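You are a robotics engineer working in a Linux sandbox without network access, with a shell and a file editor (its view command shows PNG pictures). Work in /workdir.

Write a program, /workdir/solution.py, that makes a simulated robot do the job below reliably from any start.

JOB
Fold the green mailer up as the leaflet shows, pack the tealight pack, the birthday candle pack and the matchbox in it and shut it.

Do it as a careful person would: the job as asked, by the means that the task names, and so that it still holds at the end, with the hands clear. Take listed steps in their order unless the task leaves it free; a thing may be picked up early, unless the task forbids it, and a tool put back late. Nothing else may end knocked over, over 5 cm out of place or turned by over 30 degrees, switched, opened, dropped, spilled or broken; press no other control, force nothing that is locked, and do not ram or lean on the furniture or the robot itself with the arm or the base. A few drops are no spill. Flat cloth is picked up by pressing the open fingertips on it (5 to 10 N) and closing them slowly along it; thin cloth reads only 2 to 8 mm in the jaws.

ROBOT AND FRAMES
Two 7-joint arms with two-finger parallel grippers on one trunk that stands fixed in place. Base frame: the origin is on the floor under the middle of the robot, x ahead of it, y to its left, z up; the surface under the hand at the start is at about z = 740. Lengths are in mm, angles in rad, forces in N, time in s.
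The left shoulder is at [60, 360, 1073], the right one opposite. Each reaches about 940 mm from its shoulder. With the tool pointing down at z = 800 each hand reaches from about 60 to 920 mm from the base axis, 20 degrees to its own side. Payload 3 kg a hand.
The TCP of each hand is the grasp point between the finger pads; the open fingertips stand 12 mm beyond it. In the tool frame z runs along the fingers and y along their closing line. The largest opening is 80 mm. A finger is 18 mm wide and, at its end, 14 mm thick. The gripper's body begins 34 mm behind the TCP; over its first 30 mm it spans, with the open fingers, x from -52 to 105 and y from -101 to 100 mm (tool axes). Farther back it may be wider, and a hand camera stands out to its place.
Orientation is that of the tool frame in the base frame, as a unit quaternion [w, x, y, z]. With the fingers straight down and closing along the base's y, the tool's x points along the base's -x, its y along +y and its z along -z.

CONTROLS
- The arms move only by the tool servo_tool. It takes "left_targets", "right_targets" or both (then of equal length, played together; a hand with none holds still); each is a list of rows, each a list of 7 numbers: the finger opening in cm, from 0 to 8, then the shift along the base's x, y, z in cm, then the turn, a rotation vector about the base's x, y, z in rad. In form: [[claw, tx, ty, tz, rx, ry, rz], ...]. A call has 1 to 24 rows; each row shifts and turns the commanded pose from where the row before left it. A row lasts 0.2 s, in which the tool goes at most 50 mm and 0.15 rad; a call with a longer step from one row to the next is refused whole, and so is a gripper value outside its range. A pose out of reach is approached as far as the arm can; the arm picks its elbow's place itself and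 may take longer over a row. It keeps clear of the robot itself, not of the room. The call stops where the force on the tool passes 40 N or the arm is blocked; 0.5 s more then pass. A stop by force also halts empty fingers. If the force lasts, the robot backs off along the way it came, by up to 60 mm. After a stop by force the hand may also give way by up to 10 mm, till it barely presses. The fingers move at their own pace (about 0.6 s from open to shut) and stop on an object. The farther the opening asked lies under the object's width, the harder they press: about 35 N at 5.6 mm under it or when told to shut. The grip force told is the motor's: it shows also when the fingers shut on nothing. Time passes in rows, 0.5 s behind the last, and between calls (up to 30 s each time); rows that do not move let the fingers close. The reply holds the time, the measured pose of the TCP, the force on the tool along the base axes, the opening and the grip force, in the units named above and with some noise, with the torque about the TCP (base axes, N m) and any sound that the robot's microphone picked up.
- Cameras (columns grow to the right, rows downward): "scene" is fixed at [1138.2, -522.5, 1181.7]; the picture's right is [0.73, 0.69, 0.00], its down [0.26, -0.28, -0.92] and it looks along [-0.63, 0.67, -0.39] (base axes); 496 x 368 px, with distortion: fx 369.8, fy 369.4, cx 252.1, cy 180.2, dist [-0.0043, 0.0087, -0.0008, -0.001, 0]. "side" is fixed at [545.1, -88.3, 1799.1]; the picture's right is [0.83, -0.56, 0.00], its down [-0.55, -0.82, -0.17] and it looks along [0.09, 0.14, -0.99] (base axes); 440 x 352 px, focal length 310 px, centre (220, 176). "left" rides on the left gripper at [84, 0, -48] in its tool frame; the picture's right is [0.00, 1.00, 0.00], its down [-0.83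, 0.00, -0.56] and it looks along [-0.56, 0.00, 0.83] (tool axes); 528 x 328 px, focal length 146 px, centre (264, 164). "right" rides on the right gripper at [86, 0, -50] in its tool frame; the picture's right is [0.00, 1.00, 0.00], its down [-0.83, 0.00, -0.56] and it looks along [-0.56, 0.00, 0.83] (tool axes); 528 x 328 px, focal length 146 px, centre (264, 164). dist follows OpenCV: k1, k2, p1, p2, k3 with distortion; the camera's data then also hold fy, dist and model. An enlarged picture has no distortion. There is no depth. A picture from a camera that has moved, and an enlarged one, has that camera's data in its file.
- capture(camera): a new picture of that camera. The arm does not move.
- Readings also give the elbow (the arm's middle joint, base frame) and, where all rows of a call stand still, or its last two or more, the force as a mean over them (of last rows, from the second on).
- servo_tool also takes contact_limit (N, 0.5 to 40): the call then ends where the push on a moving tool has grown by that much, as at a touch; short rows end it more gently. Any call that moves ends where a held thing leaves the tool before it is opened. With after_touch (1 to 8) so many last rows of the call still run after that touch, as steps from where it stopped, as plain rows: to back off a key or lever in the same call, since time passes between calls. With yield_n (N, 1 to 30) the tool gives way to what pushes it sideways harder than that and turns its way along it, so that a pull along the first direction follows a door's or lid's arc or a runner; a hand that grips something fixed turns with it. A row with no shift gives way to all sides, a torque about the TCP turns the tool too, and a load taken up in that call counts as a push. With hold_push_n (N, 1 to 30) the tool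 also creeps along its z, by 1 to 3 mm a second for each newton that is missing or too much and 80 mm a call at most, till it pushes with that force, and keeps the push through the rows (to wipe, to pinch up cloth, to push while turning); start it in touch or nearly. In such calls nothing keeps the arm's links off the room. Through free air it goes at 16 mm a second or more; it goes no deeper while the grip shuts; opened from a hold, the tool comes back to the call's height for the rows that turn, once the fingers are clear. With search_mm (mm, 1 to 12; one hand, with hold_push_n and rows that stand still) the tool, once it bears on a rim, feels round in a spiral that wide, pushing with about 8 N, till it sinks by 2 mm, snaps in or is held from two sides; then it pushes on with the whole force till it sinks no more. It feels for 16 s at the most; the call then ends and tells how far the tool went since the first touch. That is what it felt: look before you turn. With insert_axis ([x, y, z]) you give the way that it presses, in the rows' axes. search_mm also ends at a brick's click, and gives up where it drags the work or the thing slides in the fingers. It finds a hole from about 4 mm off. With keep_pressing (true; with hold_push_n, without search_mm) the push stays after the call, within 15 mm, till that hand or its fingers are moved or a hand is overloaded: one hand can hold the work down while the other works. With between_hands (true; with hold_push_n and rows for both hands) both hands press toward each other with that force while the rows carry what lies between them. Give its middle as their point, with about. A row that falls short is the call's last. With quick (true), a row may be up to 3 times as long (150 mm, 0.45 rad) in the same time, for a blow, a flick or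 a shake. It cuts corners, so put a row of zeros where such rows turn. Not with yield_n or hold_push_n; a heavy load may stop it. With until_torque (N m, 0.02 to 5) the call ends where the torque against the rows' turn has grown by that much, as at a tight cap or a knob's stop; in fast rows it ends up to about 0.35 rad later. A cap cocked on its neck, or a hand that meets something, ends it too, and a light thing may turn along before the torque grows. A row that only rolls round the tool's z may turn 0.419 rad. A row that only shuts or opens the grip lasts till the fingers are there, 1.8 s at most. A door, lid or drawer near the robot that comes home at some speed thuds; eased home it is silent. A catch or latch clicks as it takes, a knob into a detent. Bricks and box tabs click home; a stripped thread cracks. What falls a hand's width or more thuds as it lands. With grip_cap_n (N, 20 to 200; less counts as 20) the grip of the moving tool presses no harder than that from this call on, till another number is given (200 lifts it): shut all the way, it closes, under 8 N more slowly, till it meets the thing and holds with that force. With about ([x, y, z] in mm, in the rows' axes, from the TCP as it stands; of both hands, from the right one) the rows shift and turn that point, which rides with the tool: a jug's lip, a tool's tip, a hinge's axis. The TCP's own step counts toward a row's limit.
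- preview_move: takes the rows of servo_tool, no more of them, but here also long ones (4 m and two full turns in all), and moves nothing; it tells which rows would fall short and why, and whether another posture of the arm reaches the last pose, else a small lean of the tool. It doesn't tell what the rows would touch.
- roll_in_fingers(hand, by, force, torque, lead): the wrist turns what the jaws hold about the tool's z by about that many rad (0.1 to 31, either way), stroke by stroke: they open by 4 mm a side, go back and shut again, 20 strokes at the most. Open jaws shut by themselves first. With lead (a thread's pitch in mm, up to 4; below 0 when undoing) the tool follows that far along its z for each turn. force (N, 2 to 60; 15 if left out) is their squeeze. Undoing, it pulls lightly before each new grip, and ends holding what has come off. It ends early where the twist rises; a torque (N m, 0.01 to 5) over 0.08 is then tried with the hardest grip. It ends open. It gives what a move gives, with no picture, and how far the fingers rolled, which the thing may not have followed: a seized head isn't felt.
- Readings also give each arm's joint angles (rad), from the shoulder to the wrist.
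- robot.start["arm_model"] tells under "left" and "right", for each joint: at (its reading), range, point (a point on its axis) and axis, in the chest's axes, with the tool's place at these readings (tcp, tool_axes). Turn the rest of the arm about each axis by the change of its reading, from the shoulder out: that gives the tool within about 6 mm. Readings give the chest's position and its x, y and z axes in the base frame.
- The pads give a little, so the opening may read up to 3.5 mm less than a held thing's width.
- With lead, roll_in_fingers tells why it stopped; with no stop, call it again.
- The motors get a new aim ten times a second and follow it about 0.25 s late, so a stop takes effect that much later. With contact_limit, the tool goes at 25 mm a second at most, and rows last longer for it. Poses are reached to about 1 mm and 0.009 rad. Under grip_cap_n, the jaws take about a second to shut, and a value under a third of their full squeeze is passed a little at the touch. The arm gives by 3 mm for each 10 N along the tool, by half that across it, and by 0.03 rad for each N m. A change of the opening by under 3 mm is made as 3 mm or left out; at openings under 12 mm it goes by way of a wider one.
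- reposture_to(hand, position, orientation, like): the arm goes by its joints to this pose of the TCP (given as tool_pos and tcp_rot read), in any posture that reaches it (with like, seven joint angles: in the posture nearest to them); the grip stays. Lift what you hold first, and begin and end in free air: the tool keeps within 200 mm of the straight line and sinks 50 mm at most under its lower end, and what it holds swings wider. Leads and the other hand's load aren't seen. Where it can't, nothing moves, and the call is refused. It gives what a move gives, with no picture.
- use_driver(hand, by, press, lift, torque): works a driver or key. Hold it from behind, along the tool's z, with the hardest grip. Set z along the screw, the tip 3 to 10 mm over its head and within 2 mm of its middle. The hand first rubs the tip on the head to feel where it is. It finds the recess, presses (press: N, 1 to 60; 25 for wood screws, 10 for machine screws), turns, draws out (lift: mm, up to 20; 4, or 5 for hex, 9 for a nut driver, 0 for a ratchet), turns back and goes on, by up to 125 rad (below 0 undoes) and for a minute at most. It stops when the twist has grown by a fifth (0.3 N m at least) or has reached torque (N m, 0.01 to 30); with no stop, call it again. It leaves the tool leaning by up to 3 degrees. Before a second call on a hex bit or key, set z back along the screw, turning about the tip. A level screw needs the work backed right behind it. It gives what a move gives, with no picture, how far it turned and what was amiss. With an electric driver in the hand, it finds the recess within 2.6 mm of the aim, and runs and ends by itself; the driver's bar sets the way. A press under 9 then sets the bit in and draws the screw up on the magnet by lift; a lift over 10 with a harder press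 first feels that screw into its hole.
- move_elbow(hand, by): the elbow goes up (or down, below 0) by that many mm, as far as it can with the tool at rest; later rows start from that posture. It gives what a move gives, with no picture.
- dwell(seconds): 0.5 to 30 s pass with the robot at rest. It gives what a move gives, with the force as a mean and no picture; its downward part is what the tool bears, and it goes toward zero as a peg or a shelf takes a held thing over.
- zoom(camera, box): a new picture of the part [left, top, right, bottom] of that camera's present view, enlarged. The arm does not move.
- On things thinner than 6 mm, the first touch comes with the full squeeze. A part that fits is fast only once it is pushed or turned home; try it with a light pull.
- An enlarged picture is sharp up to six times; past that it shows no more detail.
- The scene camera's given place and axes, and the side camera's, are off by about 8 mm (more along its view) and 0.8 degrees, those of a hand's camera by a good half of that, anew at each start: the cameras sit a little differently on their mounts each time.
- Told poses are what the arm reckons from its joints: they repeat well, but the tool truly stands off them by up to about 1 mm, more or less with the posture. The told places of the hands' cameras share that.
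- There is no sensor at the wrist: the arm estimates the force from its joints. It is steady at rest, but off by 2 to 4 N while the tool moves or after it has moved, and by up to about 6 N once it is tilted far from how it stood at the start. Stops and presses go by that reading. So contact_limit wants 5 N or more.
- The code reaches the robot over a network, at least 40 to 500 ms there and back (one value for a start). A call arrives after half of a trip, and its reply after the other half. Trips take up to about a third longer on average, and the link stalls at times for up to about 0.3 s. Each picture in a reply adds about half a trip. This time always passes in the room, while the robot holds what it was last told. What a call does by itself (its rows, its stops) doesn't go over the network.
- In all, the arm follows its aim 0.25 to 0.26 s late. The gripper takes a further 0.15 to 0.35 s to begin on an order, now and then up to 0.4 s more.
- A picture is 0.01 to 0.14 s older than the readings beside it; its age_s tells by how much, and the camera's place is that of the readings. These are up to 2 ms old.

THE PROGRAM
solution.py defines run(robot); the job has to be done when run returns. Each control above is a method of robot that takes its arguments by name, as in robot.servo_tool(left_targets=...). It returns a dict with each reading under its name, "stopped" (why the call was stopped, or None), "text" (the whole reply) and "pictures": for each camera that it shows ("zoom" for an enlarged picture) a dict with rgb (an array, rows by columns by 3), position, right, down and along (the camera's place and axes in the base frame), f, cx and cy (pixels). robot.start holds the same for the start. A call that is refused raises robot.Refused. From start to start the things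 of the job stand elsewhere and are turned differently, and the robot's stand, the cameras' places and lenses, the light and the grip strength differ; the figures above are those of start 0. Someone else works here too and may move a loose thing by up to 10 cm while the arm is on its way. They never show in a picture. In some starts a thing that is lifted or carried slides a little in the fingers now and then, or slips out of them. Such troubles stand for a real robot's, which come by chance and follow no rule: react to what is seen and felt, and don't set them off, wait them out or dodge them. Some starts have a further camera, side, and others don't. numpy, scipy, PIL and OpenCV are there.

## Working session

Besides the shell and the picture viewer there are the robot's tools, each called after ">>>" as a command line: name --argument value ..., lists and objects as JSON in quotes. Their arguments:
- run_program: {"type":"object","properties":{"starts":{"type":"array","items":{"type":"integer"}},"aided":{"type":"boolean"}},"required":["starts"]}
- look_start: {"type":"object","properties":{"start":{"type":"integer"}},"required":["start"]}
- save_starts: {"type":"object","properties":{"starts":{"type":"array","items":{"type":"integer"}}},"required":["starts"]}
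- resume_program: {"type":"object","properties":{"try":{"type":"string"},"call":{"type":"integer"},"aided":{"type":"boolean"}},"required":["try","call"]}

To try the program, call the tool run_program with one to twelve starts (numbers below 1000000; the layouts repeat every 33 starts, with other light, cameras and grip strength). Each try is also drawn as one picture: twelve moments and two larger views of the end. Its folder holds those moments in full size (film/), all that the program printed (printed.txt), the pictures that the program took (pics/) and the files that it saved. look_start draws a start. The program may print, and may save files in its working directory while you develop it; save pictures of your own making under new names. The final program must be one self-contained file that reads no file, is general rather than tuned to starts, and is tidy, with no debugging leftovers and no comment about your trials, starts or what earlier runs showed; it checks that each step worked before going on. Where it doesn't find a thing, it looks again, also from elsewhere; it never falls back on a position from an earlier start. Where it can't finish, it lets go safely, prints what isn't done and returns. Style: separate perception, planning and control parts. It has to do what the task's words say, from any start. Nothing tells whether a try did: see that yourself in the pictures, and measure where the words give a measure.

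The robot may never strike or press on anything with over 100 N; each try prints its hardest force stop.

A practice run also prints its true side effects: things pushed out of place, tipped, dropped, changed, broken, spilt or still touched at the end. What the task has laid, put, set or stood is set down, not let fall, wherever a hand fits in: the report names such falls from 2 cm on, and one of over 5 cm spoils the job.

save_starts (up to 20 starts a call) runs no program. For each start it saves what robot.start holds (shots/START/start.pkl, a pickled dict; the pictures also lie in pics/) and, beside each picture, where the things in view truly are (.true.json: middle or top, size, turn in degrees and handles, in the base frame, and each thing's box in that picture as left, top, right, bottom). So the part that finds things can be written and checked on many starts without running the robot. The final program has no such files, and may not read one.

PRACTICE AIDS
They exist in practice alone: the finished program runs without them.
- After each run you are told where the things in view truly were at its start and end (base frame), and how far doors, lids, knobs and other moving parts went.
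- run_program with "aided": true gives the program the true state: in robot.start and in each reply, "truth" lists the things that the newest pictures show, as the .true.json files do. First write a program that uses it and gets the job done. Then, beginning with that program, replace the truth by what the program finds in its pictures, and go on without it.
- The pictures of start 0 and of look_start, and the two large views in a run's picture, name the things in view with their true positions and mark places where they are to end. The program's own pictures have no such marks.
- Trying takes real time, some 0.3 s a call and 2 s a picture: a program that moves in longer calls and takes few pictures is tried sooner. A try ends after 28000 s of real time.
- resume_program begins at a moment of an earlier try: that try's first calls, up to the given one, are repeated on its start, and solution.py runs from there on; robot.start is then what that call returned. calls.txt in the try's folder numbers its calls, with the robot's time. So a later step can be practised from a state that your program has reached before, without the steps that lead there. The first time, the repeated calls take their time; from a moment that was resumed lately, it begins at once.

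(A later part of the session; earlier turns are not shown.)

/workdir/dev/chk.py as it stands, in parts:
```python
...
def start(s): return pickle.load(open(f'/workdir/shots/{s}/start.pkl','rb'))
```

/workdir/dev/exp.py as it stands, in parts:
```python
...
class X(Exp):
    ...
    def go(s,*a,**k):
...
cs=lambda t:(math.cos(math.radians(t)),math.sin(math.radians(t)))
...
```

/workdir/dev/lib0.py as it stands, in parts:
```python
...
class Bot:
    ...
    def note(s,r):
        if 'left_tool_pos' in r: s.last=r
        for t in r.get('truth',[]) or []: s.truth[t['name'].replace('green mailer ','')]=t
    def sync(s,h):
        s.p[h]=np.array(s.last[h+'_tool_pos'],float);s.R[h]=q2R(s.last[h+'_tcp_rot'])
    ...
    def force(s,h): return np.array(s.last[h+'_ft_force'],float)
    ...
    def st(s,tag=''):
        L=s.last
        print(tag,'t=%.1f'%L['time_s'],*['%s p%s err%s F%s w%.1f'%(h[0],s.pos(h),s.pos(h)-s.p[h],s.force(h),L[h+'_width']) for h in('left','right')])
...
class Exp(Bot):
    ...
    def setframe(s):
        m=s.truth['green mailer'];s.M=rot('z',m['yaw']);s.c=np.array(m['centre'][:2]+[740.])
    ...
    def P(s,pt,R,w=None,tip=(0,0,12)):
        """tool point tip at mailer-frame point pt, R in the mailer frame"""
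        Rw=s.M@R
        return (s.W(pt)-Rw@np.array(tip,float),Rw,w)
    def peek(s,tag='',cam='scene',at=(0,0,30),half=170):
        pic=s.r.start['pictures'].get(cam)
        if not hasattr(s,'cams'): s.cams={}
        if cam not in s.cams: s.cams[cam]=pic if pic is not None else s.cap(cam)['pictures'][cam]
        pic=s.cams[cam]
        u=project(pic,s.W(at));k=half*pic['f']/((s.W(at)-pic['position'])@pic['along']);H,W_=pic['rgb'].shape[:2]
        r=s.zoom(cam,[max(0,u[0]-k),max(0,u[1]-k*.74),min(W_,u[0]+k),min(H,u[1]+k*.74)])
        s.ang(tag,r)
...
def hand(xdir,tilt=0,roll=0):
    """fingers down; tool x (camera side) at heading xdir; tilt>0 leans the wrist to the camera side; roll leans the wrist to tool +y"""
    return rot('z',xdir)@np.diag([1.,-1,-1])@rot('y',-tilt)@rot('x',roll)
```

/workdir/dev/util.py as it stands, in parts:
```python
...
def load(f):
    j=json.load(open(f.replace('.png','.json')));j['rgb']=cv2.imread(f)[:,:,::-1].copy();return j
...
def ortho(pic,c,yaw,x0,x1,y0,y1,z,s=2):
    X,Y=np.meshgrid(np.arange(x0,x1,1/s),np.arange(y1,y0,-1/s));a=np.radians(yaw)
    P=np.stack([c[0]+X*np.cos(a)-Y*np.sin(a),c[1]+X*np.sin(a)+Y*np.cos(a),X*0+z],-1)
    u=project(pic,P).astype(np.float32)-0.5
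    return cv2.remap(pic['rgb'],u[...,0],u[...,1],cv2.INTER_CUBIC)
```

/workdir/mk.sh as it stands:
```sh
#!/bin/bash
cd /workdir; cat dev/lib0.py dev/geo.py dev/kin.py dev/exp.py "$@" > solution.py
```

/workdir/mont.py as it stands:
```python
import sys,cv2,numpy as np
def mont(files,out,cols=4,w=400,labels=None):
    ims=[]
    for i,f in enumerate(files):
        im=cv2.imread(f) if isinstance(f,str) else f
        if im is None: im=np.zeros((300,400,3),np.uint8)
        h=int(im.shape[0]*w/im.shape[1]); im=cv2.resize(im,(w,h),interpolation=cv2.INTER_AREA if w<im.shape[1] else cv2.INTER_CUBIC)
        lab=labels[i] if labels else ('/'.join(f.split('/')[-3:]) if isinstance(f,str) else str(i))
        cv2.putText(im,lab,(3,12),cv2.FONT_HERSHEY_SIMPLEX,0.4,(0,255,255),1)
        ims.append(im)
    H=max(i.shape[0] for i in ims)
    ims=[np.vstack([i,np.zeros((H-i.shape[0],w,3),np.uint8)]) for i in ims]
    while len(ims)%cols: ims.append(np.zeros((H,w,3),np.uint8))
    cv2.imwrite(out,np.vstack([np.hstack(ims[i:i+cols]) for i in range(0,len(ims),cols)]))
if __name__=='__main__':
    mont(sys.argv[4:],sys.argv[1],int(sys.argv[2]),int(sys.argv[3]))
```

```bash
cd /workdir; cat runs/019_start0/calls.txt | tr '\n' ';'; cat > dev/e10.py <<'E'
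def main(b):
    print(list(b.r.start.keys()))
    RH=hand(270,-38);th=(-9,0,12)
    RP=lambda f:hand(180,0,-f)
    tip=(0,54,12);x=22
    pk=lambda t:b.peek(t,at=(0,-70,30),half=130)
    def hold(y,n):
        b.go(left=b.P((-22,y,12),RH,80,th));b.go(left=b.P((-22,y,4),RH,80,th),step=4)
        b.go(left=b.P((-22,y,2.2-n*.34),RH,80,th),step=1.5);print(b.force('left'))
    def at(a,dig,over,f):
        c,s=cs(a)
        return b.P((x,-59-(64.3-dig)*c-1.5*s,1.5+(64.3-dig)*s-1.5*c),RP(f),80,(0,54,12-over))
    b.go(left=b.P((-22,10,12),RH,80,th));hold(52,11);pk('rel');b.setframe()
    def at2(a):
        c,s=cs(a)
        if a<90: return at(a,0,np.interp(a,[10,20],[6,12]),np.interp(a,[10,40,60,85],[0,10,15,0]))
        return b.P((x,-59-52*c-1.5*s,1.5+52*s-1.5*c),RP(0),80,tip)
    b.go(right=b.P((x,-135,5),RP(0),80,tip))
    for top in (90,110,130,150,160):
        b.go(right=[at2(a) for a in range(10,top+1,10)]+[at2(top)],hold=3);pk('at%d'%top)
        b.go(right=[at2(a) for a in range(top,15,-10)],hold=1);pk('rel')
E
./mk.sh dev/e10.py
```

```text
1 2.6 s servo_tool;2 3.8 s servo_tool;3 4.7 s servo_tool;4 5.7 s servo_tool;5 7.3 s servo_tool;6 8.7 s servo_tool;7 14.1 s servo_tool;8 14.2 s zoom;9 15.3 s servo_tool;10 15.4 s zoom;11 16.2 s servo_tool;12 17.1 s servo_tool;13 18.1 s servo_tool;14 19.5 s servo_tool;15 19.6 s zoom;16 20.8 s servo_tool;17 20.9 s zoom;18 21.1 s capture;
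```

>>> resume_program --try "runs/019_start0" --call 9 --aided true

```text
start 0: the program ran to its end; ended at 22 s after 10 calls; force stops 1, the hardest at 40 N; side effects: parcel is still touched; picture: runs/021_start0/film.png
truly, at the start (base frame, mm): green mailer middle [518.0, 186.0, 741.0], turned -23.0 degrees; tealight pack middle [647.0, -114.0, 749.0], turned 82.0 degrees; green mailer inside top [519.0, 190.0, 743.0], turned -23.0 degrees; birthday candle pack middle [774.0, -51.0, 748.0], turned -132.0 degrees; matchbox middle [760.0, 27.0, 748.0], turned -127.0 degrees; green mailer back wall middle [553.0, 270.0, 741.0], turned to -0.0 degrees (shut 90.0, open 0.0); green mailer left back ear middle [450.0, 312.0, 741.0], turned to 0.0 degrees (shut 90.0, open 0.0); green mailer lid middle [588.0, 353.0, 741.0], turned to -0.0 degrees (shut 90.0, open 0.0); green mailer right back ear middle [655.0, 226.0, 741.0], turned to 0.0 degrees (shut 90.0, open 0.0); green mailer left outer wall middle [406.0, 233.0, 741.0], turned to -0.0 degrees (shut 90.0, open 0.0); green mailer left lid wing middle [495.0, 393.0, 741.0], turned to 0.0 degrees (shut 90.0, open 0.0); green mailer right outer wall middle [629.0, 139.0, 741.0], turned to -0.0 degrees (shut 90.0, open 0.0); green mailer right lid wing middle [681.0, 315.0, 741.0], turned to 0.0 degrees (shut 90.0, open 0.0); green mailer left wall top middle [373.0, 246.0, 741.0], turned to 0.0 degrees (shut 90.0, open 0.0); green mailer front wall middle [483.0, 102.0, 741.0], turned to 0.0 degrees (shut 90.0, open 0.0); green mailer right wall top middle [663.0, 125.0, 741.0], turned to 0.0 degrees (shut 90.0, open 0.0)
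truly, at the end (base frame, mm): green mailer middle [522.0, 191.0, 741.0], turned -22.0 degrees; tealight pack middle [647.0, -114.0, 749.0], turned 82.0 degrees; green mailer inside top [523.0, 195.0, 743.0], turned -22.0 degrees; birthday candle pack middle [774.0, -51.0, 748.0], turned -132.0 degrees; matchbox middle [760.0, 27.0, 748.0], turned -127.0 degrees; green mailer back wall middle [556.0, 276.0, 741.0], turned to 0.0 degrees (shut 90.0, open 0.0); green mailer front wall middle [488.0, 108.0, 750.0], turned to 16.1 degrees (shut 90.0, open 0.0); green mailer left back ear middle [452.0, 316.0, 742.0], turned to 0.0 degrees (shut 90.0, open 0.0); green mailer left outer wall middle [409.0, 236.0, 742.0], turned to 0.0 degrees (shut 90.0, open 0.0); green mailer right front ear middle [592.0, 67.0, 750.0], turned to 0.0 degrees (shut 90.0, open 0.0); green mailer lid middle [589.0, 360.0, 741.0], turned to -0.0 degrees (shut 90.0, open 0.0); green mailer right back ear middle [658.0, 234.0, 742.0], turned to 0.0 degrees (shut 90.0, open 0.0); green mailer left wall top middle [376.0, 249.0, 742.0], turned to -0.0 degrees (shut 90.0, open 0.0); green mailer right outer wall middle [634.0, 146.0, 742.0], turned to 0.0 degrees (shut 90.0, open 0.0); green mailer left lid wing middle [495.0, 398.0, 742.0], turned to 0.0 degrees (shut 90.0, open 0.0); green mailer left front ear middle [385.0, 150.0, 750.0], turned to 0.0 degrees (shut 90.0, open 0.0)
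truly, parts that move: green mailer back wall turns from 90 (shut) to 0 (open) degrees: -0 at the start, -0 to -0 on the way, 0 at the end; green mailer left back ear turns from 90 (shut) to 0 (open) degrees: 0 at the start, 0 to 0 on the way, 0 at the end; green mailer lid turns from 90 (shut) to 0 (open) degrees: -0 at the start, -0 to -0 on the way, -0 at the end; green mailer right back ear turns from 90 (shut) to 0 (open) degrees: 0 at the start, 0 to 0 on the way, 0 at the end; green mailer left outer wall turns from 90 (shut) to 0 (open) degrees: -0 at the start, -0 to -0 on the way, 0 at the end; green mailer left lid wing turns from 90 (shut) to 0 (open) degrees: 0 at the start, 0 to 0 on the way, 0 at the end; green mailer right outer wall turns from 90 (shut) to 0 (open) degrees: -0 at the start, -0 to -0 on the way, 0 at the end; green mailer right lid wing turns from 90 (shut) to 0 (open) degrees: 0 at the start, 0 to 0 on the way, 0 at the end
['stopped', 'text', 'time_s', 'left_tool_pos', 'left_tcp_rot', 'left_ft_force', 'left_torque', 'left_width', 'left_finger_force', 'left_joint angles', 'left_elbow', 'right_tool_pos', 'right_tcp_rot', 'right_ft_force', 'right_torque', 'right_width', 'right_finger_force', 'right_joint angles', 'right_elbow', "right joints allow a turn about the tool's z of", 'chest position', 'chest axes', 'truth', 'pictures', 'arm_model']
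[-10.7  -0.1  31.5]
rel cl(192, 144, (96.7, 'cam', 'palm2')) | F=14 | box (array([-0.9, -0.4,  1. ]), -22.0, 0) | FL [-9.9 -4.1 31.5] FR [ 1.5 -0.9  0.2]
STOP stopped in row 4 (left hand): the force on the tool passed its limit at 40 N (the readings
(162, 138, (74.3, 'cam', 'palm3')) [0.0, 0.55, 0.08, 2.23, 0.88, 0.81, 0.5] [0.59, 0.61, 0.13, 2.15, -0.14, 0.36, 1.21]
stopped cl(162, 138, (74.3, 'cam', 'palm3')) | F=16 | box (array([1.5, 1.7, 1. ]), -22.0, 0) | FL [-0.8 -0.7  1.7] FR [0.7 0.7 0.5]
```

```bash
cd /workdir; sed -i 's/b.go(left=b.P((-22,10,12),RH,80,th));hold(52,11)/b.go(left=b.P((-22,10,20),RH,80,th));b.sync("left");hold(52,10)/; /keys()/d' dev/e10.py; ./mk.sh dev/e10.py
```

```text
(no output)
```

>>> resume_program --try "runs/019_start0" --call 9 --aided true

```text
start 0: the program ran to its end; ended at 54 s after 26 calls; force stops 1, the hardest at 44 N; side effects: parcel is still touched; parcel front is still touched; picture: runs/022_start0/film.png
truly, at the start (base frame, mm): green mailer middle [518.0, 186.0, 741.0], turned -23.0 degrees; tealight pack middle [647.0, -114.0, 749.0], turned 82.0 degrees; green mailer inside top [519.0, 190.0, 743.0], turned -23.0 degrees; birthday candle pack middle [774.0, -51.0, 748.0], turned -132.0 degrees; matchbox middle [760.0, 27.0, 748.0], turned -127.0 degrees; green mailer back wall middle [553.0, 270.0, 741.0], turned to -0.0 degrees (shut 90.0, open 0.0); green mailer left back ear middle [450.0, 312.0, 741.0], turned to 0.0 degrees (shut 90.0, open 0.0); green mailer lid middle [588.0, 353.0, 741.0], turned to -0.0 degrees (shut 90.0, open 0.0); green mailer right back ear middle [655.0, 226.0, 741.0], turned to 0.0 degrees (shut 90.0, open 0.0); green mailer left outer wall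 middle [406.0, 233.0, 741.0], turned to -0.0 degrees (shut 90.0, open 0.0); green mailer left lid wing middle [495.0, 393.0, 741.0], turned to 0.0 degrees (shut 90.0, open 0.0); green mailer right outer wall middle [629.0, 139.0, 741.0], turned to -0.0 degrees (shut 90.0, open 0.0); green mailer right lid wing middle [681.0, 315.0, 741.0], turned to 0.0 degrees (shut 90.0, open 0.0); green mailer left wall top middle [373.0, 246.0, 741.0], turned to 0.0 degrees (shut 90.0, open 0.0); green mailer front wall middle [483.0, 102.0, 741.0], turned to 0.0 degrees (shut 90.0, open 0.0); green mailer right wall top middle [663.0, 125.0, 741.0], turned to 0.0 degrees (shut 90.0, open 0.0)
truly, at the end (base frame, mm): green mailer middle [527.0, 199.0, 741.0], turned -21.0 degrees; tealight pack middle [647.0, -114.0, 749.0], turned 82.0 degrees; green mailer inside top [528.0, 203.0, 743.0], turned -21.0 degrees; birthday candle pack middle [774.0, -51.0, 748.0], turned -132.0 degrees; matchbox middle [760.0, 27.0, 748.0], turned -127.0 degrees; green mailer front wall middle [514.0, 165.0, 764.0], turned to 134.8 degrees (shut 90.0, open 0.0); green mailer back wall middle [560.0, 285.0, 742.0], turned to 0.0 degrees (shut 90.0, open 0.0); green mailer left back ear middle [455.0, 323.0, 742.0], turned to 0.0 degrees (shut 90.0, open 0.0); green mailer right front ear middle [617.0, 125.0, 764.0], turned to -1.1 degrees (shut 90.0, open 0.0); green mailer left outer wall middle [414.0, 243.0, 742.0], turned to 0.0 degrees (shut 90.0, open 0.0); green mailer left front ear middle [410.0, 204.0, 764.0], turned to -1.1 degrees (shut 90.0, open 0.0); green mailer right outer wall middle [640.0, 156.0, 742.0], turned to 0.0 degrees (shut 90.0, open 0.0); green mailer lid middle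 [592.0, 369.0, 741.0], turned to -0.0 degrees (shut 90.0, open 0.0); green mailer right back ear middle [663.0, 244.0, 742.0], turned to 0.0 degrees (shut 90.0, open 0.0); green mailer left wall top middle [380.0, 255.0, 742.0], turned to 0.0 degrees (shut 90.0, open 0.0); green mailer left lid wing middle [497.0, 405.0, 742.0], turned to 0.0 degrees (shut 90.0, open 0.0)
truly, parts that move: green mailer back wall turns from 90 (shut) to 0 (open) degrees: -0 at the start, -0 to -0 on the way, 0 at the end; green mailer left back ear turns from 90 (shut) to 0 (open) degrees: 0 at the start, 0 to 0 on the way, 0 at the end; green mailer lid turns from 90 (shut) to 0 (open) degrees: -0 at the start, -0 to -0 on the way, -0 at the end; green mailer right back ear turns from 90 (shut) to 0 (open) degrees: 0 at the start, 0 to 0 on the way, 0 at the end; green mailer left outer wall turns from 90 (shut) to 0 (open) degrees: -0 at the start, -0 to 0.3 on the way, 0 at the end; green mailer left lid wing turns from 90 (shut) to 0 (open) degrees: 0 at the start, 0 to 0 on the way, 0 at the end; green mailer right outer wall turns from 90 (shut) to 0 (open) degrees: -0 at the start, -0 to 0.3 on the way, 0 at the end; green mailer right lid wing turns from 90 (shut) to 0 (open) degrees: 0 at the start, 0 to 0 on the way, 0 at the end
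[-3.9  0.4 11. ]
rel cl(191, 144, (97.6, 'cam', 'palm2')) | F=14 | box (array([-0.9, -0.4,  1. ]), -22.0, 0) | FL [-3.8 -1.1 11. ] FR [ 1.2 -1.2 -0.6]
at90 cl(94, 61, (14.2, 'cam', 'palm2')) | F=86 | box (array([1.7, 3.9, 2. ]), -21.0, 0) | FL [-1.7  1.8  9.4] FR [ 1.4 -2.2 -1.2]
rel cl(165, 139, (77.4, 'cam', 'palm2')) | F=44 | box (array([1.1, 2.6, 1. ]), -22.0, 0) | FL [-1.8  2.2  9.6] FR [ 0.5  0.9 -0.8]
at110 cl(76, 50, (0.5, 'cam', 'palm2')) | F=106 | box (array([1.1, 2.6, 1. ]), -22.0, 0) | FL [-1.8  2.2  9.5] FR [-0.1 -1.4  1.4]
rel cl(166, 139, (77.4, 'cam', 'palm3')) | F=55 | box (array([1.1, 2.6, 1. ]), -22.0, 0) | FL [-1.6  1.8  9.6] FR [ 1.  -1.   0.7]
at130 cl(59, 44, (-4.1, 'cam', 'palm3')) | F=126 | box (array([1.1, 2.6, 1. ]), -22.0, 0) | FL [-1.7  1.8  9.3] FR [ 0.5 -2.4  3. ]
rel cl(167, 139, (77.7, 'cam', 'palm3')) | F=66 | box (array([1.1, 2.6, 1. ]), -22.0, 0) | FL [-1.9  2.1  9.7] FR [-0.9 -1.7  1.1]
at150 cl(50, 40, (-3.5, 'cam', 'palm3')) | F=142 lfe=-15 rfe=-15 | box (array([1.3, 4.8, 1. ]), -21.0, 0) | FL [-0.9  2.4  9.2] FR [-1.9 -4.1  7.5]
rel cl(166, 139, (77.5, 'cam', 'palm3')) | F=76 lfe=-1 rfe=-1 | box (array([1.3, 4.8, 1. ]), -21.0, 0) | FL [-1.3  2.1  9.8] FR [ 0.8 -0.1  1.9]
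STOP stopped in row 17 (left hand): the force on the tool passed its limit at 44 N (the reading
(53, 43, (-2.6, 'cam', 'palm3')) [0.0, 0.55, 0.08, 2.23, 0.87, 0.8, 0.5] [0.74, 0.74, 0.07, 1.76, -0.06, 0.62, 1.23]
stopped cl(53, 43, (-2.6, 'cam', 'palm3')) | F=135 lfe=-1 rfe=-1 | box (array([ 3.1, 11. ,  1. ]), -21.0, 0) | FL [-0.7  0.3 -1.6] FR [ 0.5 -0.1  3.2]
```

```bash
cd /workdir; cat runs/022_start0/calls.txt | tr '\n' ';'; cat > dev/e10.py <<'E'
def main(b):
    RH=hand(270,-38);th=(-9,0,12)
    RP=lambda f:hand(180,0,-f)
    tip=(0,54,12);x=22
    pk=lambda t:b.peek(t,at=(0,-50,30),half=130)
    def hold(y,n):
        b.go(left=b.P((-22,y,12),RH,80,th));b.go(left=b.P((-22,y,4),RH,80,th),step=4)
        b.go(left=b.P((-22,y,2.2-n*.34),RH,80,th),step=1.5);print(b.force('left'))
    b.go(left=b.P((-22,50,20),RH,80,th));b.sync("left");hold(100,10);pk('rel');b.setframe()
    def at2(a):
        c,s=cs(a)
        return b.P((x,-59-54*c-1.5*s,1.5+54*s-1.5*c),RP(0),80,tip)
    b.go(right=at2(60))
    for top in (160,170,180):
        b.go(right=[at2(a) for a in list(range(60,140,10))+list(range(140,top+1,5))],hold=3);pk('at%d'%top);b.st()
        b.go(right=[at2(a) for a in range(top,55,-10)],hold=1);pk('rel');b.setframe()
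E
./mk.sh dev/e10.py
```

```text
1 2.6 s servo_tool;2 3.8 s servo_tool;3 4.7 s servo_tool;4 5.7 s servo_tool;5 7.3 s servo_tool;6 8.7 s servo_tool;7 14.1 s servo_tool;8 14.2 s zoom;9 15.3 s servo_tool;10 16.1 s servo_tool;11 17.1 s servo_tool;12 18.1 s servo_tool;13 19.5 s servo_tool;14 19.6 s capture;15 19.8 s zoom;16 20.7 s servo_tool;17 23.9 s servo_tool;18 24.1 s zoom;19 26.5 s servo_tool;20 26.6 s zoom;21 30.4 s servo_tool;22 30.4 s zoom;23 33.4 s servo_tool;24 33.5 s zoom;25 37.5 s servo_tool;26 37.6 s zoom;27 40.9 s servo_tool;28 41.0 s zoom;29 45.5 s servo_tool;30 45.6 s zoom;31 49.3 s servo_tool;32 49.5 s zoom;33 53.4 s servo_tool;34 53.5 s zoom;35 53.7 s capture;
```

>>> resume_program --try "runs/022_start0" --call 31 --aided true

```text
start 0: the program ran to its end; ended at 75 s after 18 calls; force stops 1, the hardest at 40 N; side effects: parcel front is still touched; parcel back is still touched; picture: runs/023_start0/film.png
truly, at the start (base frame, mm): green mailer middle [518.0, 186.0, 741.0], turned -23.0 degrees; tealight pack middle [647.0, -114.0, 749.0], turned 82.0 degrees; green mailer inside top [519.0, 190.0, 743.0], turned -23.0 degrees; birthday candle pack middle [774.0, -51.0, 748.0], turned -132.0 degrees; matchbox middle [760.0, 27.0, 748.0], turned -127.0 degrees; green mailer back wall middle [553.0, 270.0, 741.0], turned to -0.0 degrees (shut 90.0, open 0.0); green mailer left back ear middle [450.0, 312.0, 741.0], turned to 0.0 degrees (shut 90.0, open 0.0); green mailer lid middle [588.0, 353.0, 741.0], turned to -0.0 degrees (shut 90.0, open 0.0); green mailer right back ear middle [655.0, 226.0, 741.0], turned to 0.0 degrees (shut 90.0, open 0.0); green mailer left outer wall middle [406.0, 233.0, 741.0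], turned to -0.0 degrees (shut 90.0, open 0.0); green mailer left lid wing middle [495.0, 393.0, 741.0], turned to 0.0 degrees (shut 90.0, open 0.0); green mailer right outer wall middle [629.0, 139.0, 741.0], turned to -0.0 degrees (shut 90.0, open 0.0); green mailer right lid wing middle [681.0, 315.0, 741.0], turned to 0.0 degrees (shut 90.0, open 0.0); green mailer left wall top middle [373.0, 246.0, 741.0], turned to 0.0 degrees (shut 90.0, open 0.0); green mailer front wall middle [483.0, 102.0, 741.0], turned to 0.0 degrees (shut 90.0, open 0.0); green mailer right wall top middle [663.0, 125.0, 741.0], turned to 0.0 degrees (shut 90.0, open 0.0)
truly, at the end (base frame, mm): green mailer middle [540.0, 219.0, 741.0], turned -16.0 degrees; tealight pack middle [647.0, -114.0, 749.0], turned 82.0 degrees; green mailer inside top [541.0, 223.0, 743.0], turned -16.0 degrees; birthday candle pack middle [774.0, -51.0, 748.0], turned -132.0 degrees; matchbox middle [760.0, 27.0, 748.0], turned -127.0 degrees; green mailer back wall middle [566.0, 307.0, 741.0], turned to -0.0 degrees (shut 90.0, open 0.0); green mailer front wall middle [531.0, 187.0, 760.0], turned to 143.9 degrees (shut 90.0, open 0.0); green mailer left back ear middle [458.0, 337.0, 742.0], turned to 0.1 degrees (shut 90.0, open 0.0); green mailer right front ear middle [634.0, 151.0, 768.0], turned to -21.7 degrees (shut 90.0, open 0.0); green mailer lid middle [591.0, 393.0, 742.0], turned to 0.0 degrees (shut 90.0, open 0.0); green mailer left outer wall middle [424.0, 253.0, 742.0], turned to 0.0 degrees (shut 90.0, open 0.0); green mailer right outer wall middle [656.0, 185.0, 742.0], turned to 0.0 degrees (shut 90.0, open 0.0); green mailer left front ear middle [424.0, 212.0, 768.0],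 turned to -21.7 degrees (shut 90.0, open 0.0); green mailer left lid wing middle [494.0, 422.0, 742.0], turned to 0.1 degrees (shut 90.0, open 0.0); green mailer right back ear middle [672.0, 275.0, 742.0], turned to 0.4 degrees (shut 90.0, open 0.0); green mailer left wall top middle [389.0, 263.0, 742.0], turned to 0.0 degrees (shut 90.0, open 0.0)
truly, parts that move: green mailer back wall turns from 90 (shut) to 0 (open) degrees: -0 at the start, -0 to -0 on the way, -0 at the end; green mailer left back ear turns from 90 (shut) to 0 (open) degrees: 0 at the start, 0 to 0.1 on the way, 0.1 at the end; green mailer lid turns from 90 (shut) to 0 (open) degrees: -0 at the start, -0 to -0 on the way, 0 at the end; green mailer right back ear turns from 90 (shut) to 0 (open) degrees: 0 at the start, 0 to 0.4 on the way, 0.4 at the end; green mailer left outer wall turns from 90 (shut) to 0 (open) degrees: -0 at the start, -0 to 0.3 on the way, 0 at the end; green mailer left lid wing turns from 90 (shut) to 0 (open) degrees: 0 at the start, 0 to 0.1 on the way, 0.1 at the end; green mailer right outer wall turns from 90 (shut) to 0 (open) degrees: -0 at the start, -0 to 0.3 on the way, 0 at the end; green mailer right lid wing turns from 90 (shut) to 0 (open) degrees: 0 at the start, 0 to 0.1 on the way, 0.1 at the end
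[-4.2  0.6 10.4]
rel cl(219, 183, (127.9, 'cam', 'palm3')) | F=76 rfe=-1 | box (array([0., 0., 2.]), -21.0, 0) | FL [-4.1 -0.9 10.4] FR [ 1.4 -0.5  1. ]
at160 cl(95, 75, (10.8, 'cam', 'palm2')) | F=145 lfe=-17 rfe=-17 | box (array([2.2, 8.3, 1. ]), -20.0, 0) | FL [-1.8  4.   7.6] FR [ 0.1 -7.9 15.4]
 t=58.8 l p[539.6 297.4 758.1] err[1.2 1.9 4.3] F[-0.2  4.4  7.6] w80.0 r p[523.8 128.2 782.1] err[2.8 0.7 8.7] F[-2.7 -7.4 15.4] w79.0
rel cl(168, 129, (87.7, 'cam', 'palm2')) | F=82 lfe=-6 rfe=-6 | box (array([2.2, 8.3, 2. ]), -20.0, 0) | FL [-2.2  3.5  8.6] FR [ 1.1  1.1 -0.1]
at170 cl(87, 72, (2.3, 'cam', 'palm3')) | F=150 lfe=-28 rfe=-28 | box (array([1.7, 7. , 1. ]), -19.0, 0) | FL [-1.1  5.6  7.2] FR [ -0.6 -13.6  27. ]
 t=66.4 l p[539.7 297.7 758.1] err[1.3 2.2 4.3] F[0.9 5.6 7.2] w80.0 r p[531.1 137.3 777.2] err[ 3.   0.3 12.8] F[ -5.2 -12.6  27. ] w78.1
rel cl(158, 120, (78.6, 'cam', 'palm2')) | F=86 lfe=-12 rfe=-12 | box (array([2. , 6.1, 2. ]), -19.0, 0) | FL [-1.5  3.9  8.6] FR [ 1.6  0.9 -1.6]
STOP stopped in row 18 (right hand): the force on the tool passed its limit at 40 N (the readin
(82, 62, (2.6, 'cam', 'palm3')) [-0.05, 0.58, 0.02, 2.17, 0.82, 0.87, 0.49] [0.74, 0.83, 0.08, 1.63, -0.06, 0.62, 1.16]
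stopped cl(82, 62, (2.6, 'cam', 'palm3')) | F=144 lfe=-22 rfe=-22 | box (array([ 3.3, 14.9,  1. ]), -16.0, 0) | FL [0.4 0.3 0.8] FR [-0.2  0.8  5.9]
```

```bash
cd /workdir; cat > dev/e10.py <<'E'
def main(b):
    RH=hand(270,-38);th=(-9,0,12)
    RP=lambda f:hand(180,0,-f)
    tip=(0,54,12);x=22
    pk=lambda t:b.peek(t,at=(0,-50,30),half=130)
    def hold(y,n):
        b.go(left=b.P((-22,y,12),RH,80,th));b.go(left=b.P((-22,y,4),RH,80,th),step=4)
        b.go(left=b.P((-22,y,2.2-n*.34),RH,80,th),step=1.5);print(b.force('left'))
    b.go(left=b.P((-22,50,20),RH,80,th));b.sync("left");hold(70,11);pk('rel');b.setframe()
    def at2(a):
        c,s=cs(a)
        return b.P((x,-59-54*c-1.5*s,1.5+54*s-1.5*c),RP(0),80,tip)
    b.go(right=at2(40))
    for top,t in ((110,0),(110,0),(110,0),(110,5),(110,28),(130,0),(130,10)):
        b.go(right=[at2(a) for a in range(50,top+1,15)]+[at2(top)]);pk('at%d'%top)
        if t: b.note(b.r.dwell(seconds=t));pk('dwelt %d'%t)
        b.go(right=[at2(a) for a in range(top,35,-15)],hold=1);pk('rel')
    # bend back with the other finger from inside
    def at3(a):
        c,s=cs(a)
        return b.P((x,-59-56*c+1.5*s,1.5+56*s+1.5*c),RP(0),80,(0,-54,12))
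    b.go(right=b.P((x,-100,85),RP(0),80,tip));b.go(left=b.P((-22,70,20),RH,80,th));hold(110,11)
    b.go(right=b.P((x,-59,85),RP(0),80,(0,-54,12)));b.go(right=at3(90))
    for low in (50,35,20,8):
        b.go(right=[at3(a) for a in range(80,low,-15)]+[at3(low)]);pk('back%d'%low)
        b.go(right=[at3(a) for a in range(low,91,15)]+[at3(90)],hold=1);pk('rel')
E
./mk.sh dev/e10.py
```

```text
(no output)
```

>>> resume_program --try "runs/022_start0" --call 23 --aided true

```text
start 0: the program ran to its end; ended at 135 s after 64 calls; force stops 0; side effects: parcel back is still touched; picture: runs/024_start0/film.png
truly, at the start (base frame, mm): green mailer middle [518.0, 186.0, 741.0], turned -23.0 degrees; tealight pack middle [647.0, -114.0, 749.0], turned 82.0 degrees; green mailer inside top [519.0, 190.0, 743.0], turned -23.0 degrees; birthday candle pack middle [774.0, -51.0, 748.0], turned -132.0 degrees; matchbox middle [760.0, 27.0, 748.0], turned -127.0 degrees; green mailer back wall middle [553.0, 270.0, 741.0], turned to -0.0 degrees (shut 90.0, open 0.0); green mailer left back ear middle [450.0, 312.0, 741.0], turned to 0.0 degrees (shut 90.0, open 0.0); green mailer lid middle [588.0, 353.0, 741.0], turned to -0.0 degrees (shut 90.0, open 0.0); green mailer right back ear middle [655.0, 226.0, 741.0], turned to 0.0 degrees (shut 90.0, open 0.0); green mailer left outer wall middle [406.0, 233.0, 741.0], turned to -0.0 degrees (shut 90.0, open 0.0); green mailer left lid wing middle [495.0, 393.0, 741.0], turned to 0.0 degrees (shut 90.0, open 0.0); green mailer right outer wall middle [629.0, 139.0, 741.0], turned to -0.0 degrees (shut 90.0, open 0.0); green mailer right lid wing middle [681.0, 315.0, 741.0], turned to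 0.0 degrees (shut 90.0, open 0.0); green mailer left wall top middle [373.0, 246.0, 741.0], turned to 0.0 degrees (shut 90.0, open 0.0); green mailer front wall middle [483.0, 102.0, 741.0], turned to 0.0 degrees (shut 90.0, open 0.0); green mailer right wall top middle [663.0, 125.0, 741.0], turned to 0.0 degrees (shut 90.0, open 0.0)
truly, at the end (base frame, mm): green mailer middle [524.0, 193.0, 742.0], turned -21.0 degrees; tealight pack middle [647.0, -114.0, 749.0], turned 82.0 degrees; green mailer inside top [525.0, 197.0, 743.0], turned -21.0 degrees; birthday candle pack middle [774.0, -51.0, 748.0], turned -132.0 degrees; matchbox middle [760.0, 27.0, 748.0], turned -127.0 degrees; green mailer back wall middle [557.0, 278.0, 741.0], turned to -0.0 degrees (shut 90.0, open 0.0); green mailer lid middle [590.0, 362.0, 741.0], turned to 0.0 degrees (shut 90.0, open 0.0); green mailer left back ear middle [453.0, 317.0, 742.0], turned to 0.0 degrees (shut 90.0, open 0.0); green mailer front wall middle [492.0, 112.0, 758.0], turned to 30.4 degrees (shut 90.0, open 0.0); green mailer left lid wing middle [496.0, 399.0, 742.0], turned to 0.0 degrees (shut 90.0, open 0.0); green mailer right outer wall middle [636.0, 149.0, 742.0], turned to 0.2 degrees (shut 90.0, open 0.0); green mailer right front ear middle [596.0, 72.0, 757.0], turned to 0.0 degrees (shut 90.0, open 0.0); green mailer right back ear middle [660.0, 236.0, 742.0], turned to 0.0 degrees (shut 90.0, open 0.0); green mailer right lid wing middle [684.0, 326.0, 742.0], turned to 0.0 degrees (shut 90.0, open 0.0); green mailer left outer wall middle [411.0, 237.0, 742.0], turned to 0.2 degrees (shut 90.0, open 0.0); green mailer right wall top middle [670.0, 136.0, 742.0], turned to -0.0 degrees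 (shut 90.0, open 0.0)
truly, parts that move: green mailer back wall turns from 90 (shut) to 0 (open) degrees: -0 at the start, -0 to 1.1 on the way, -0 at the end; green mailer left back ear turns from 90 (shut) to 0 (open) degrees: 0 at the start, 0 to 0 on the way, 0 at the end; green mailer lid turns from 90 (shut) to 0 (open) degrees: -0 at the start, -0 to -0 on the way, 0 at the end; green mailer right back ear turns from 90 (shut) to 0 (open) degrees: 0 at the start, 0 to 0 on the way, 0 at the end; green mailer left outer wall turns from 90 (shut) to 0 (open) degrees: -0 at the start, -0 to 0.3 on the way, 0.2 at the end; green mailer left lid wing turns from 90 (shut) to 0 (open) degrees: 0 at the start, 0 to 0 on the way, 0 at the end; green mailer right outer wall turns from 90 (shut) to 0 (open) degrees: -0 at the start, -0 to 0.3 on the way, 0.2 at the end; green mailer right lid wing turns from 90 (shut) to 0 (open) degrees: 0 at the start, 0 to 0 on the way, 0 at the end
2, (13.1, 'cam', 'palm2')) | B=1 F=108 | box (array([0.6, 1.3, 2. ]), -21.0, 1) | FL [-0.9 -0.2 10.4] FR [ 1.6 -3.1  0.8]
dwelt 5 cl(94, 62, (13.1, 'cam', 'palm2')) | B=1 F=108 | box (array([0.6, 1.3, 2. ]), -21.0, 1) | FL [-0.9 -0.2 10.3] FR [ 1.6 -3.   0.9]
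rel cl(146, 111, (64.8, 'cam', 'palm2')) | F=63 | box (array([0.6, 1.3, 2. ]), -21.0, 0) | FL [-1.1 -0.1 10.6] FR [ 0.7  1.  -1.8]
at110 cl(94, 62, (13.0, 'cam', 'palm2')) | B=1 F=108 | box (array([0.6, 1.3, 2. ]), -21.0, 1) | FL [-0.6 -0.1 10. ] FR [ 0.1 -1.9 -1.7]
dwelt 28 cl(94, 62, (13.7, 'cam', 'palm2')) | B=1 F=107 | box (array([1.5, 1.7, 2. ]), -21.0, 1) | FL [ 0.1  0.5 10.1] FR [ 0.8 -1.7 -1.4]
rel cl(146, 111, (64.6, 'cam', 'palm2')) | F=63 | box (array([1.5, 1.7, 2. ]), -21.0, 0) | FL [-0.   0.5 10.1] FR [-0.  -1.  -0.7]
at130 cl(77, 56, (-2.6, 'cam', 'palm3')) | F=129 | box (array([1.5, 1.7, 2. ]), -21.0, 0) | FL [ 0.3  0.4 10.2] FR [-0.7 -4.2  1. ]
rel cl(152, 120, (70.9, 'cam', 'palm2')) | F=68 | box (array([1.5, 1.7, 2. ]), -21.0, 0) | FL [ 0.1  0.6 10.1] FR [ 0.7 -0.1  1.2]
at130 cl(77, 56, (-2.8, 'cam', 'palm3')) | F=129 | box (array([1.5, 1.7, 1. ]), -21.0, 0) | FL [0.8 0.4 9.6] FR [-1.4 -1.5  2.1]
dwelt 10 cl(77, 57, (-2.4, 'cam', 'palm3')) | F=129 | box (array([1.5, 1.7, 1. ]), -21.0, 0) | FL [0.5 0.5 9.7] FR [-1.1 -1.   2. ]
rel cl(152, 121, (71.5, 'cam', 'palm2')) | F=76 | box (array([1.5, 1.7, 2. ]), -21.0, 0) | FL [0.2 0.8 9.7] FR [ 0.8  0.7 -0.2]
[-5.2  0.1 14.2]
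back50 cl(77, 53, (-2.9, 'cam', 'palm3')) | F=48 | box (array([1.5, 1.7, 1. ]), -21.0, 0) | FL [-5.3 -1.6 14.8] FR [-0.2 -0.1 -0.1]
rel cl(41, 22, (1.8, 'cam', 'palm2')) | F=61 | box (array([1.5, 1.7, 2. ]), -21.0, 0) | FL [-5.  -2.1 14.5] FR [ 0.5 -0.9 -0.7]
back35 cl(88, 69, (6.5, 'cam', 'palm2')) | F=33 | box (array([1.5, 1.7, 1. ]), -21.0, 0) | FL [-5.3 -2.1 15.6] FR [-0.4 -0.1  2. ]
rel cl(41, 22, (2.3, 'cam', 'palm2')) | F=56 | box (array([1.5, 1.7, 2. ]), -21.0, 0) | FL [-4.7 -2.  14.4] FR [ 0.2 -1.1  0.7]
back20 cl(95, 83, (13.2, 'cam', 'palm3')) | F=19 | box (array([1.5, 1.7, 1. ]), -21.0, 0) | FL [-5.  -2.  15.2] FR [-0.6  0.6  0. ]
rel cl(41, 22, (2.5, 'cam', 'palm2')) | F=42 | box (array([1.5, 1.7, 2. ]), -21.0, 0) | FL [-4.7 -2.  14.4] FR [-0.9 -0.7 -2.1]
back8 cl(97, 86, (14.8, 'cam', 'palm3')) | F=7 | box (array([1.5, 1.7, 1. ]), -21.0, 0) | FL [-5.1 -2.  15.2] FR [0.4 0.9 0. ]
rel cl(40, 21, (3.0, 'cam', 'palm2')) | F=30 | box (array([1.5, 1.7, 2. ]), -21.0, 0) | FL [-4.5 -2.2 14.6] FR [-0.4  0.3 -0.2]
```

```bash
cd /workdir; cut -d'|' -f1,2 runs/024_start0/printed.txt | sed 's/cl(.*)//' | head -12
```

```text
[-3.2  0.  11.3]
rel  | F=55 
at110  | B=1 F=108 
rel  | F=58 
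at110  | B=1 F=108 
rel  | F=60 
at110  | B=1 F=108 
rel  | F=61 
at110  | B=1 F=108 
dwelt 5  | B=1 F=108 
rel  | F=63 
at110  | B=1 F=108 
```

```bash
cd /workdir; python3 - <<'E'
import json,glob,numpy as np,cv2
from mont import mont
im=np.full((900,1400,3),255,np.uint8);ims=[]
for s in range(20):
    T={}
    for f in glob.glob(f'shots/{s}/pics/*.true.json'):
        t=json.load(open(f))
        for x in (t if isinstance(t,list) else t['things']): T[x['name']]=x
    m=T['green mailer'];a=np.radians(m['yaw']);M=np.array([[np.cos(a),-np.sin(a)],[np.sin(a),np.cos(a)]]);c=np.array(m['centre'][:2])
    o=[]
    for n,x in T.items():
        if n.startswith('green mailer') or 'size' not in x or 'centre' not in x: continue
        p=M.T@(np.array(x['centre'][:2])-c);o.append('%s(%d,%d,%d°)'%(n[:5],p[0],p[1],x.get('yaw',0)-m['yaw'])+(str(x['size']) if s==0 else ''))
    print(s,c,m['yaw'],' '.join(sorted(o)))
import sys;sys.path.insert(0,'dev');from util import *
for s in range(20):
    T={}
    for f in glob.glob(f'shots/{s}/pics/*.true.json'):
        t=json.load(open(f))
        for x in (t if isinstance(t,list) else t['things']): T[x['name']]=x
    m=T['green mailer'];p=load(f'shots/{s}/pics/000_side.png')
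    o=ortho(p,m['centre'],m['yaw'],-450,550,-330,670,740,0.3)[:,:,::-1].copy()
    a=np.radians(m['yaw']);M=np.array([[np.cos(a),-np.sin(a)],[np.sin(a),np.cos(a)]])
    ims.append(o)
mont(ims,'/tmp/m.png',5,300)
E
```

```text
0 [518. 186.] -23.0 birth(328,-118,-109°)[95.0, 40.0, 17.0] match(284,-51,-104°)[53.0, 36.0, 16.0] teali(235,-225,105°)[82.0, 42.0, 19.0]
1 [487. 160.] -45.0 birth(324,-9,-112°) match(487,58,218°) teali(439,-41,148°)
2 [551. 177.] 125.0 birth(-395,12,-155°) match(-235,-202,-5°) teali(-290,50,-49°)
3 [536. 137.] -42.0 birth(381,-46,-50°) match(250,-120,123°) teali(271,120,25°)
4 [524. 130.] -62.0 birth(358,131,-28°) match(315,11,-61°) teali(244,149,74°)
5 [ 492. -276.] -43.0 birth(105,-227,194°) match(23,-195,28°) teali(161,-344,-32°)
6 [ 420. -220.] -75.0 birth(339,-110,18°) match(299,2,-37°) teali(195,-110,-12°)
7 [618. 115.] -6.0 birth(138,-277,145°) match(154,-204,-18°) teali(-9,-217,-80°)
8 [536. 137.] -71.0 birth(211,146,195°) match(187,227,208°) teali(356,97,238°)
9 [520. 238.] -32.0 birth(456,-105,-46°) match(226,100,170°) teali(356,-37,58°)
10 [497. 140.] 32.0 birth(-71,-229,25°) match(-223,-201,31°) teali(26,-258,-135°)
11 [517. 126.] -1.0 birth(232,-320,47°) match(189,-204,143°) teali(316,-73,51°)
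12 [474.  53.] -48.0 birth(299,196,-39°) maile(71,454,1°) match(405,67,102°) teali(295,17,13°)
13 [520. 237.] -45.0 birth(357,-100,-20°) match(295,91,64°) teali(245,-176,134°)
14 [517. 133.] -59.0 birth(423,27,197°) match(319,-8,174°) teali(423,-79,214°)
15 [565. 136.] -64.0 birth(467,-11,58°) match(343,32,-58°) teali(312,-101,199°)
16 [477. 100.] -78.0 birth(192,114,81°) match(230,227,100°) teali(399,251,33°)
17 [580. 237.] -46.0 birth(312,-131,14°) match(297,-45,-80°) teali(284,64,25°)
18 [499. 202.] -39.0 birth(301,85,194°) match(319,-52,93°) teali(184,-141,-35°)
19 [502. 218.] -76.0 birth(307,-10,-43°) match(256,119,220°) teali(427,-68,18°)
```

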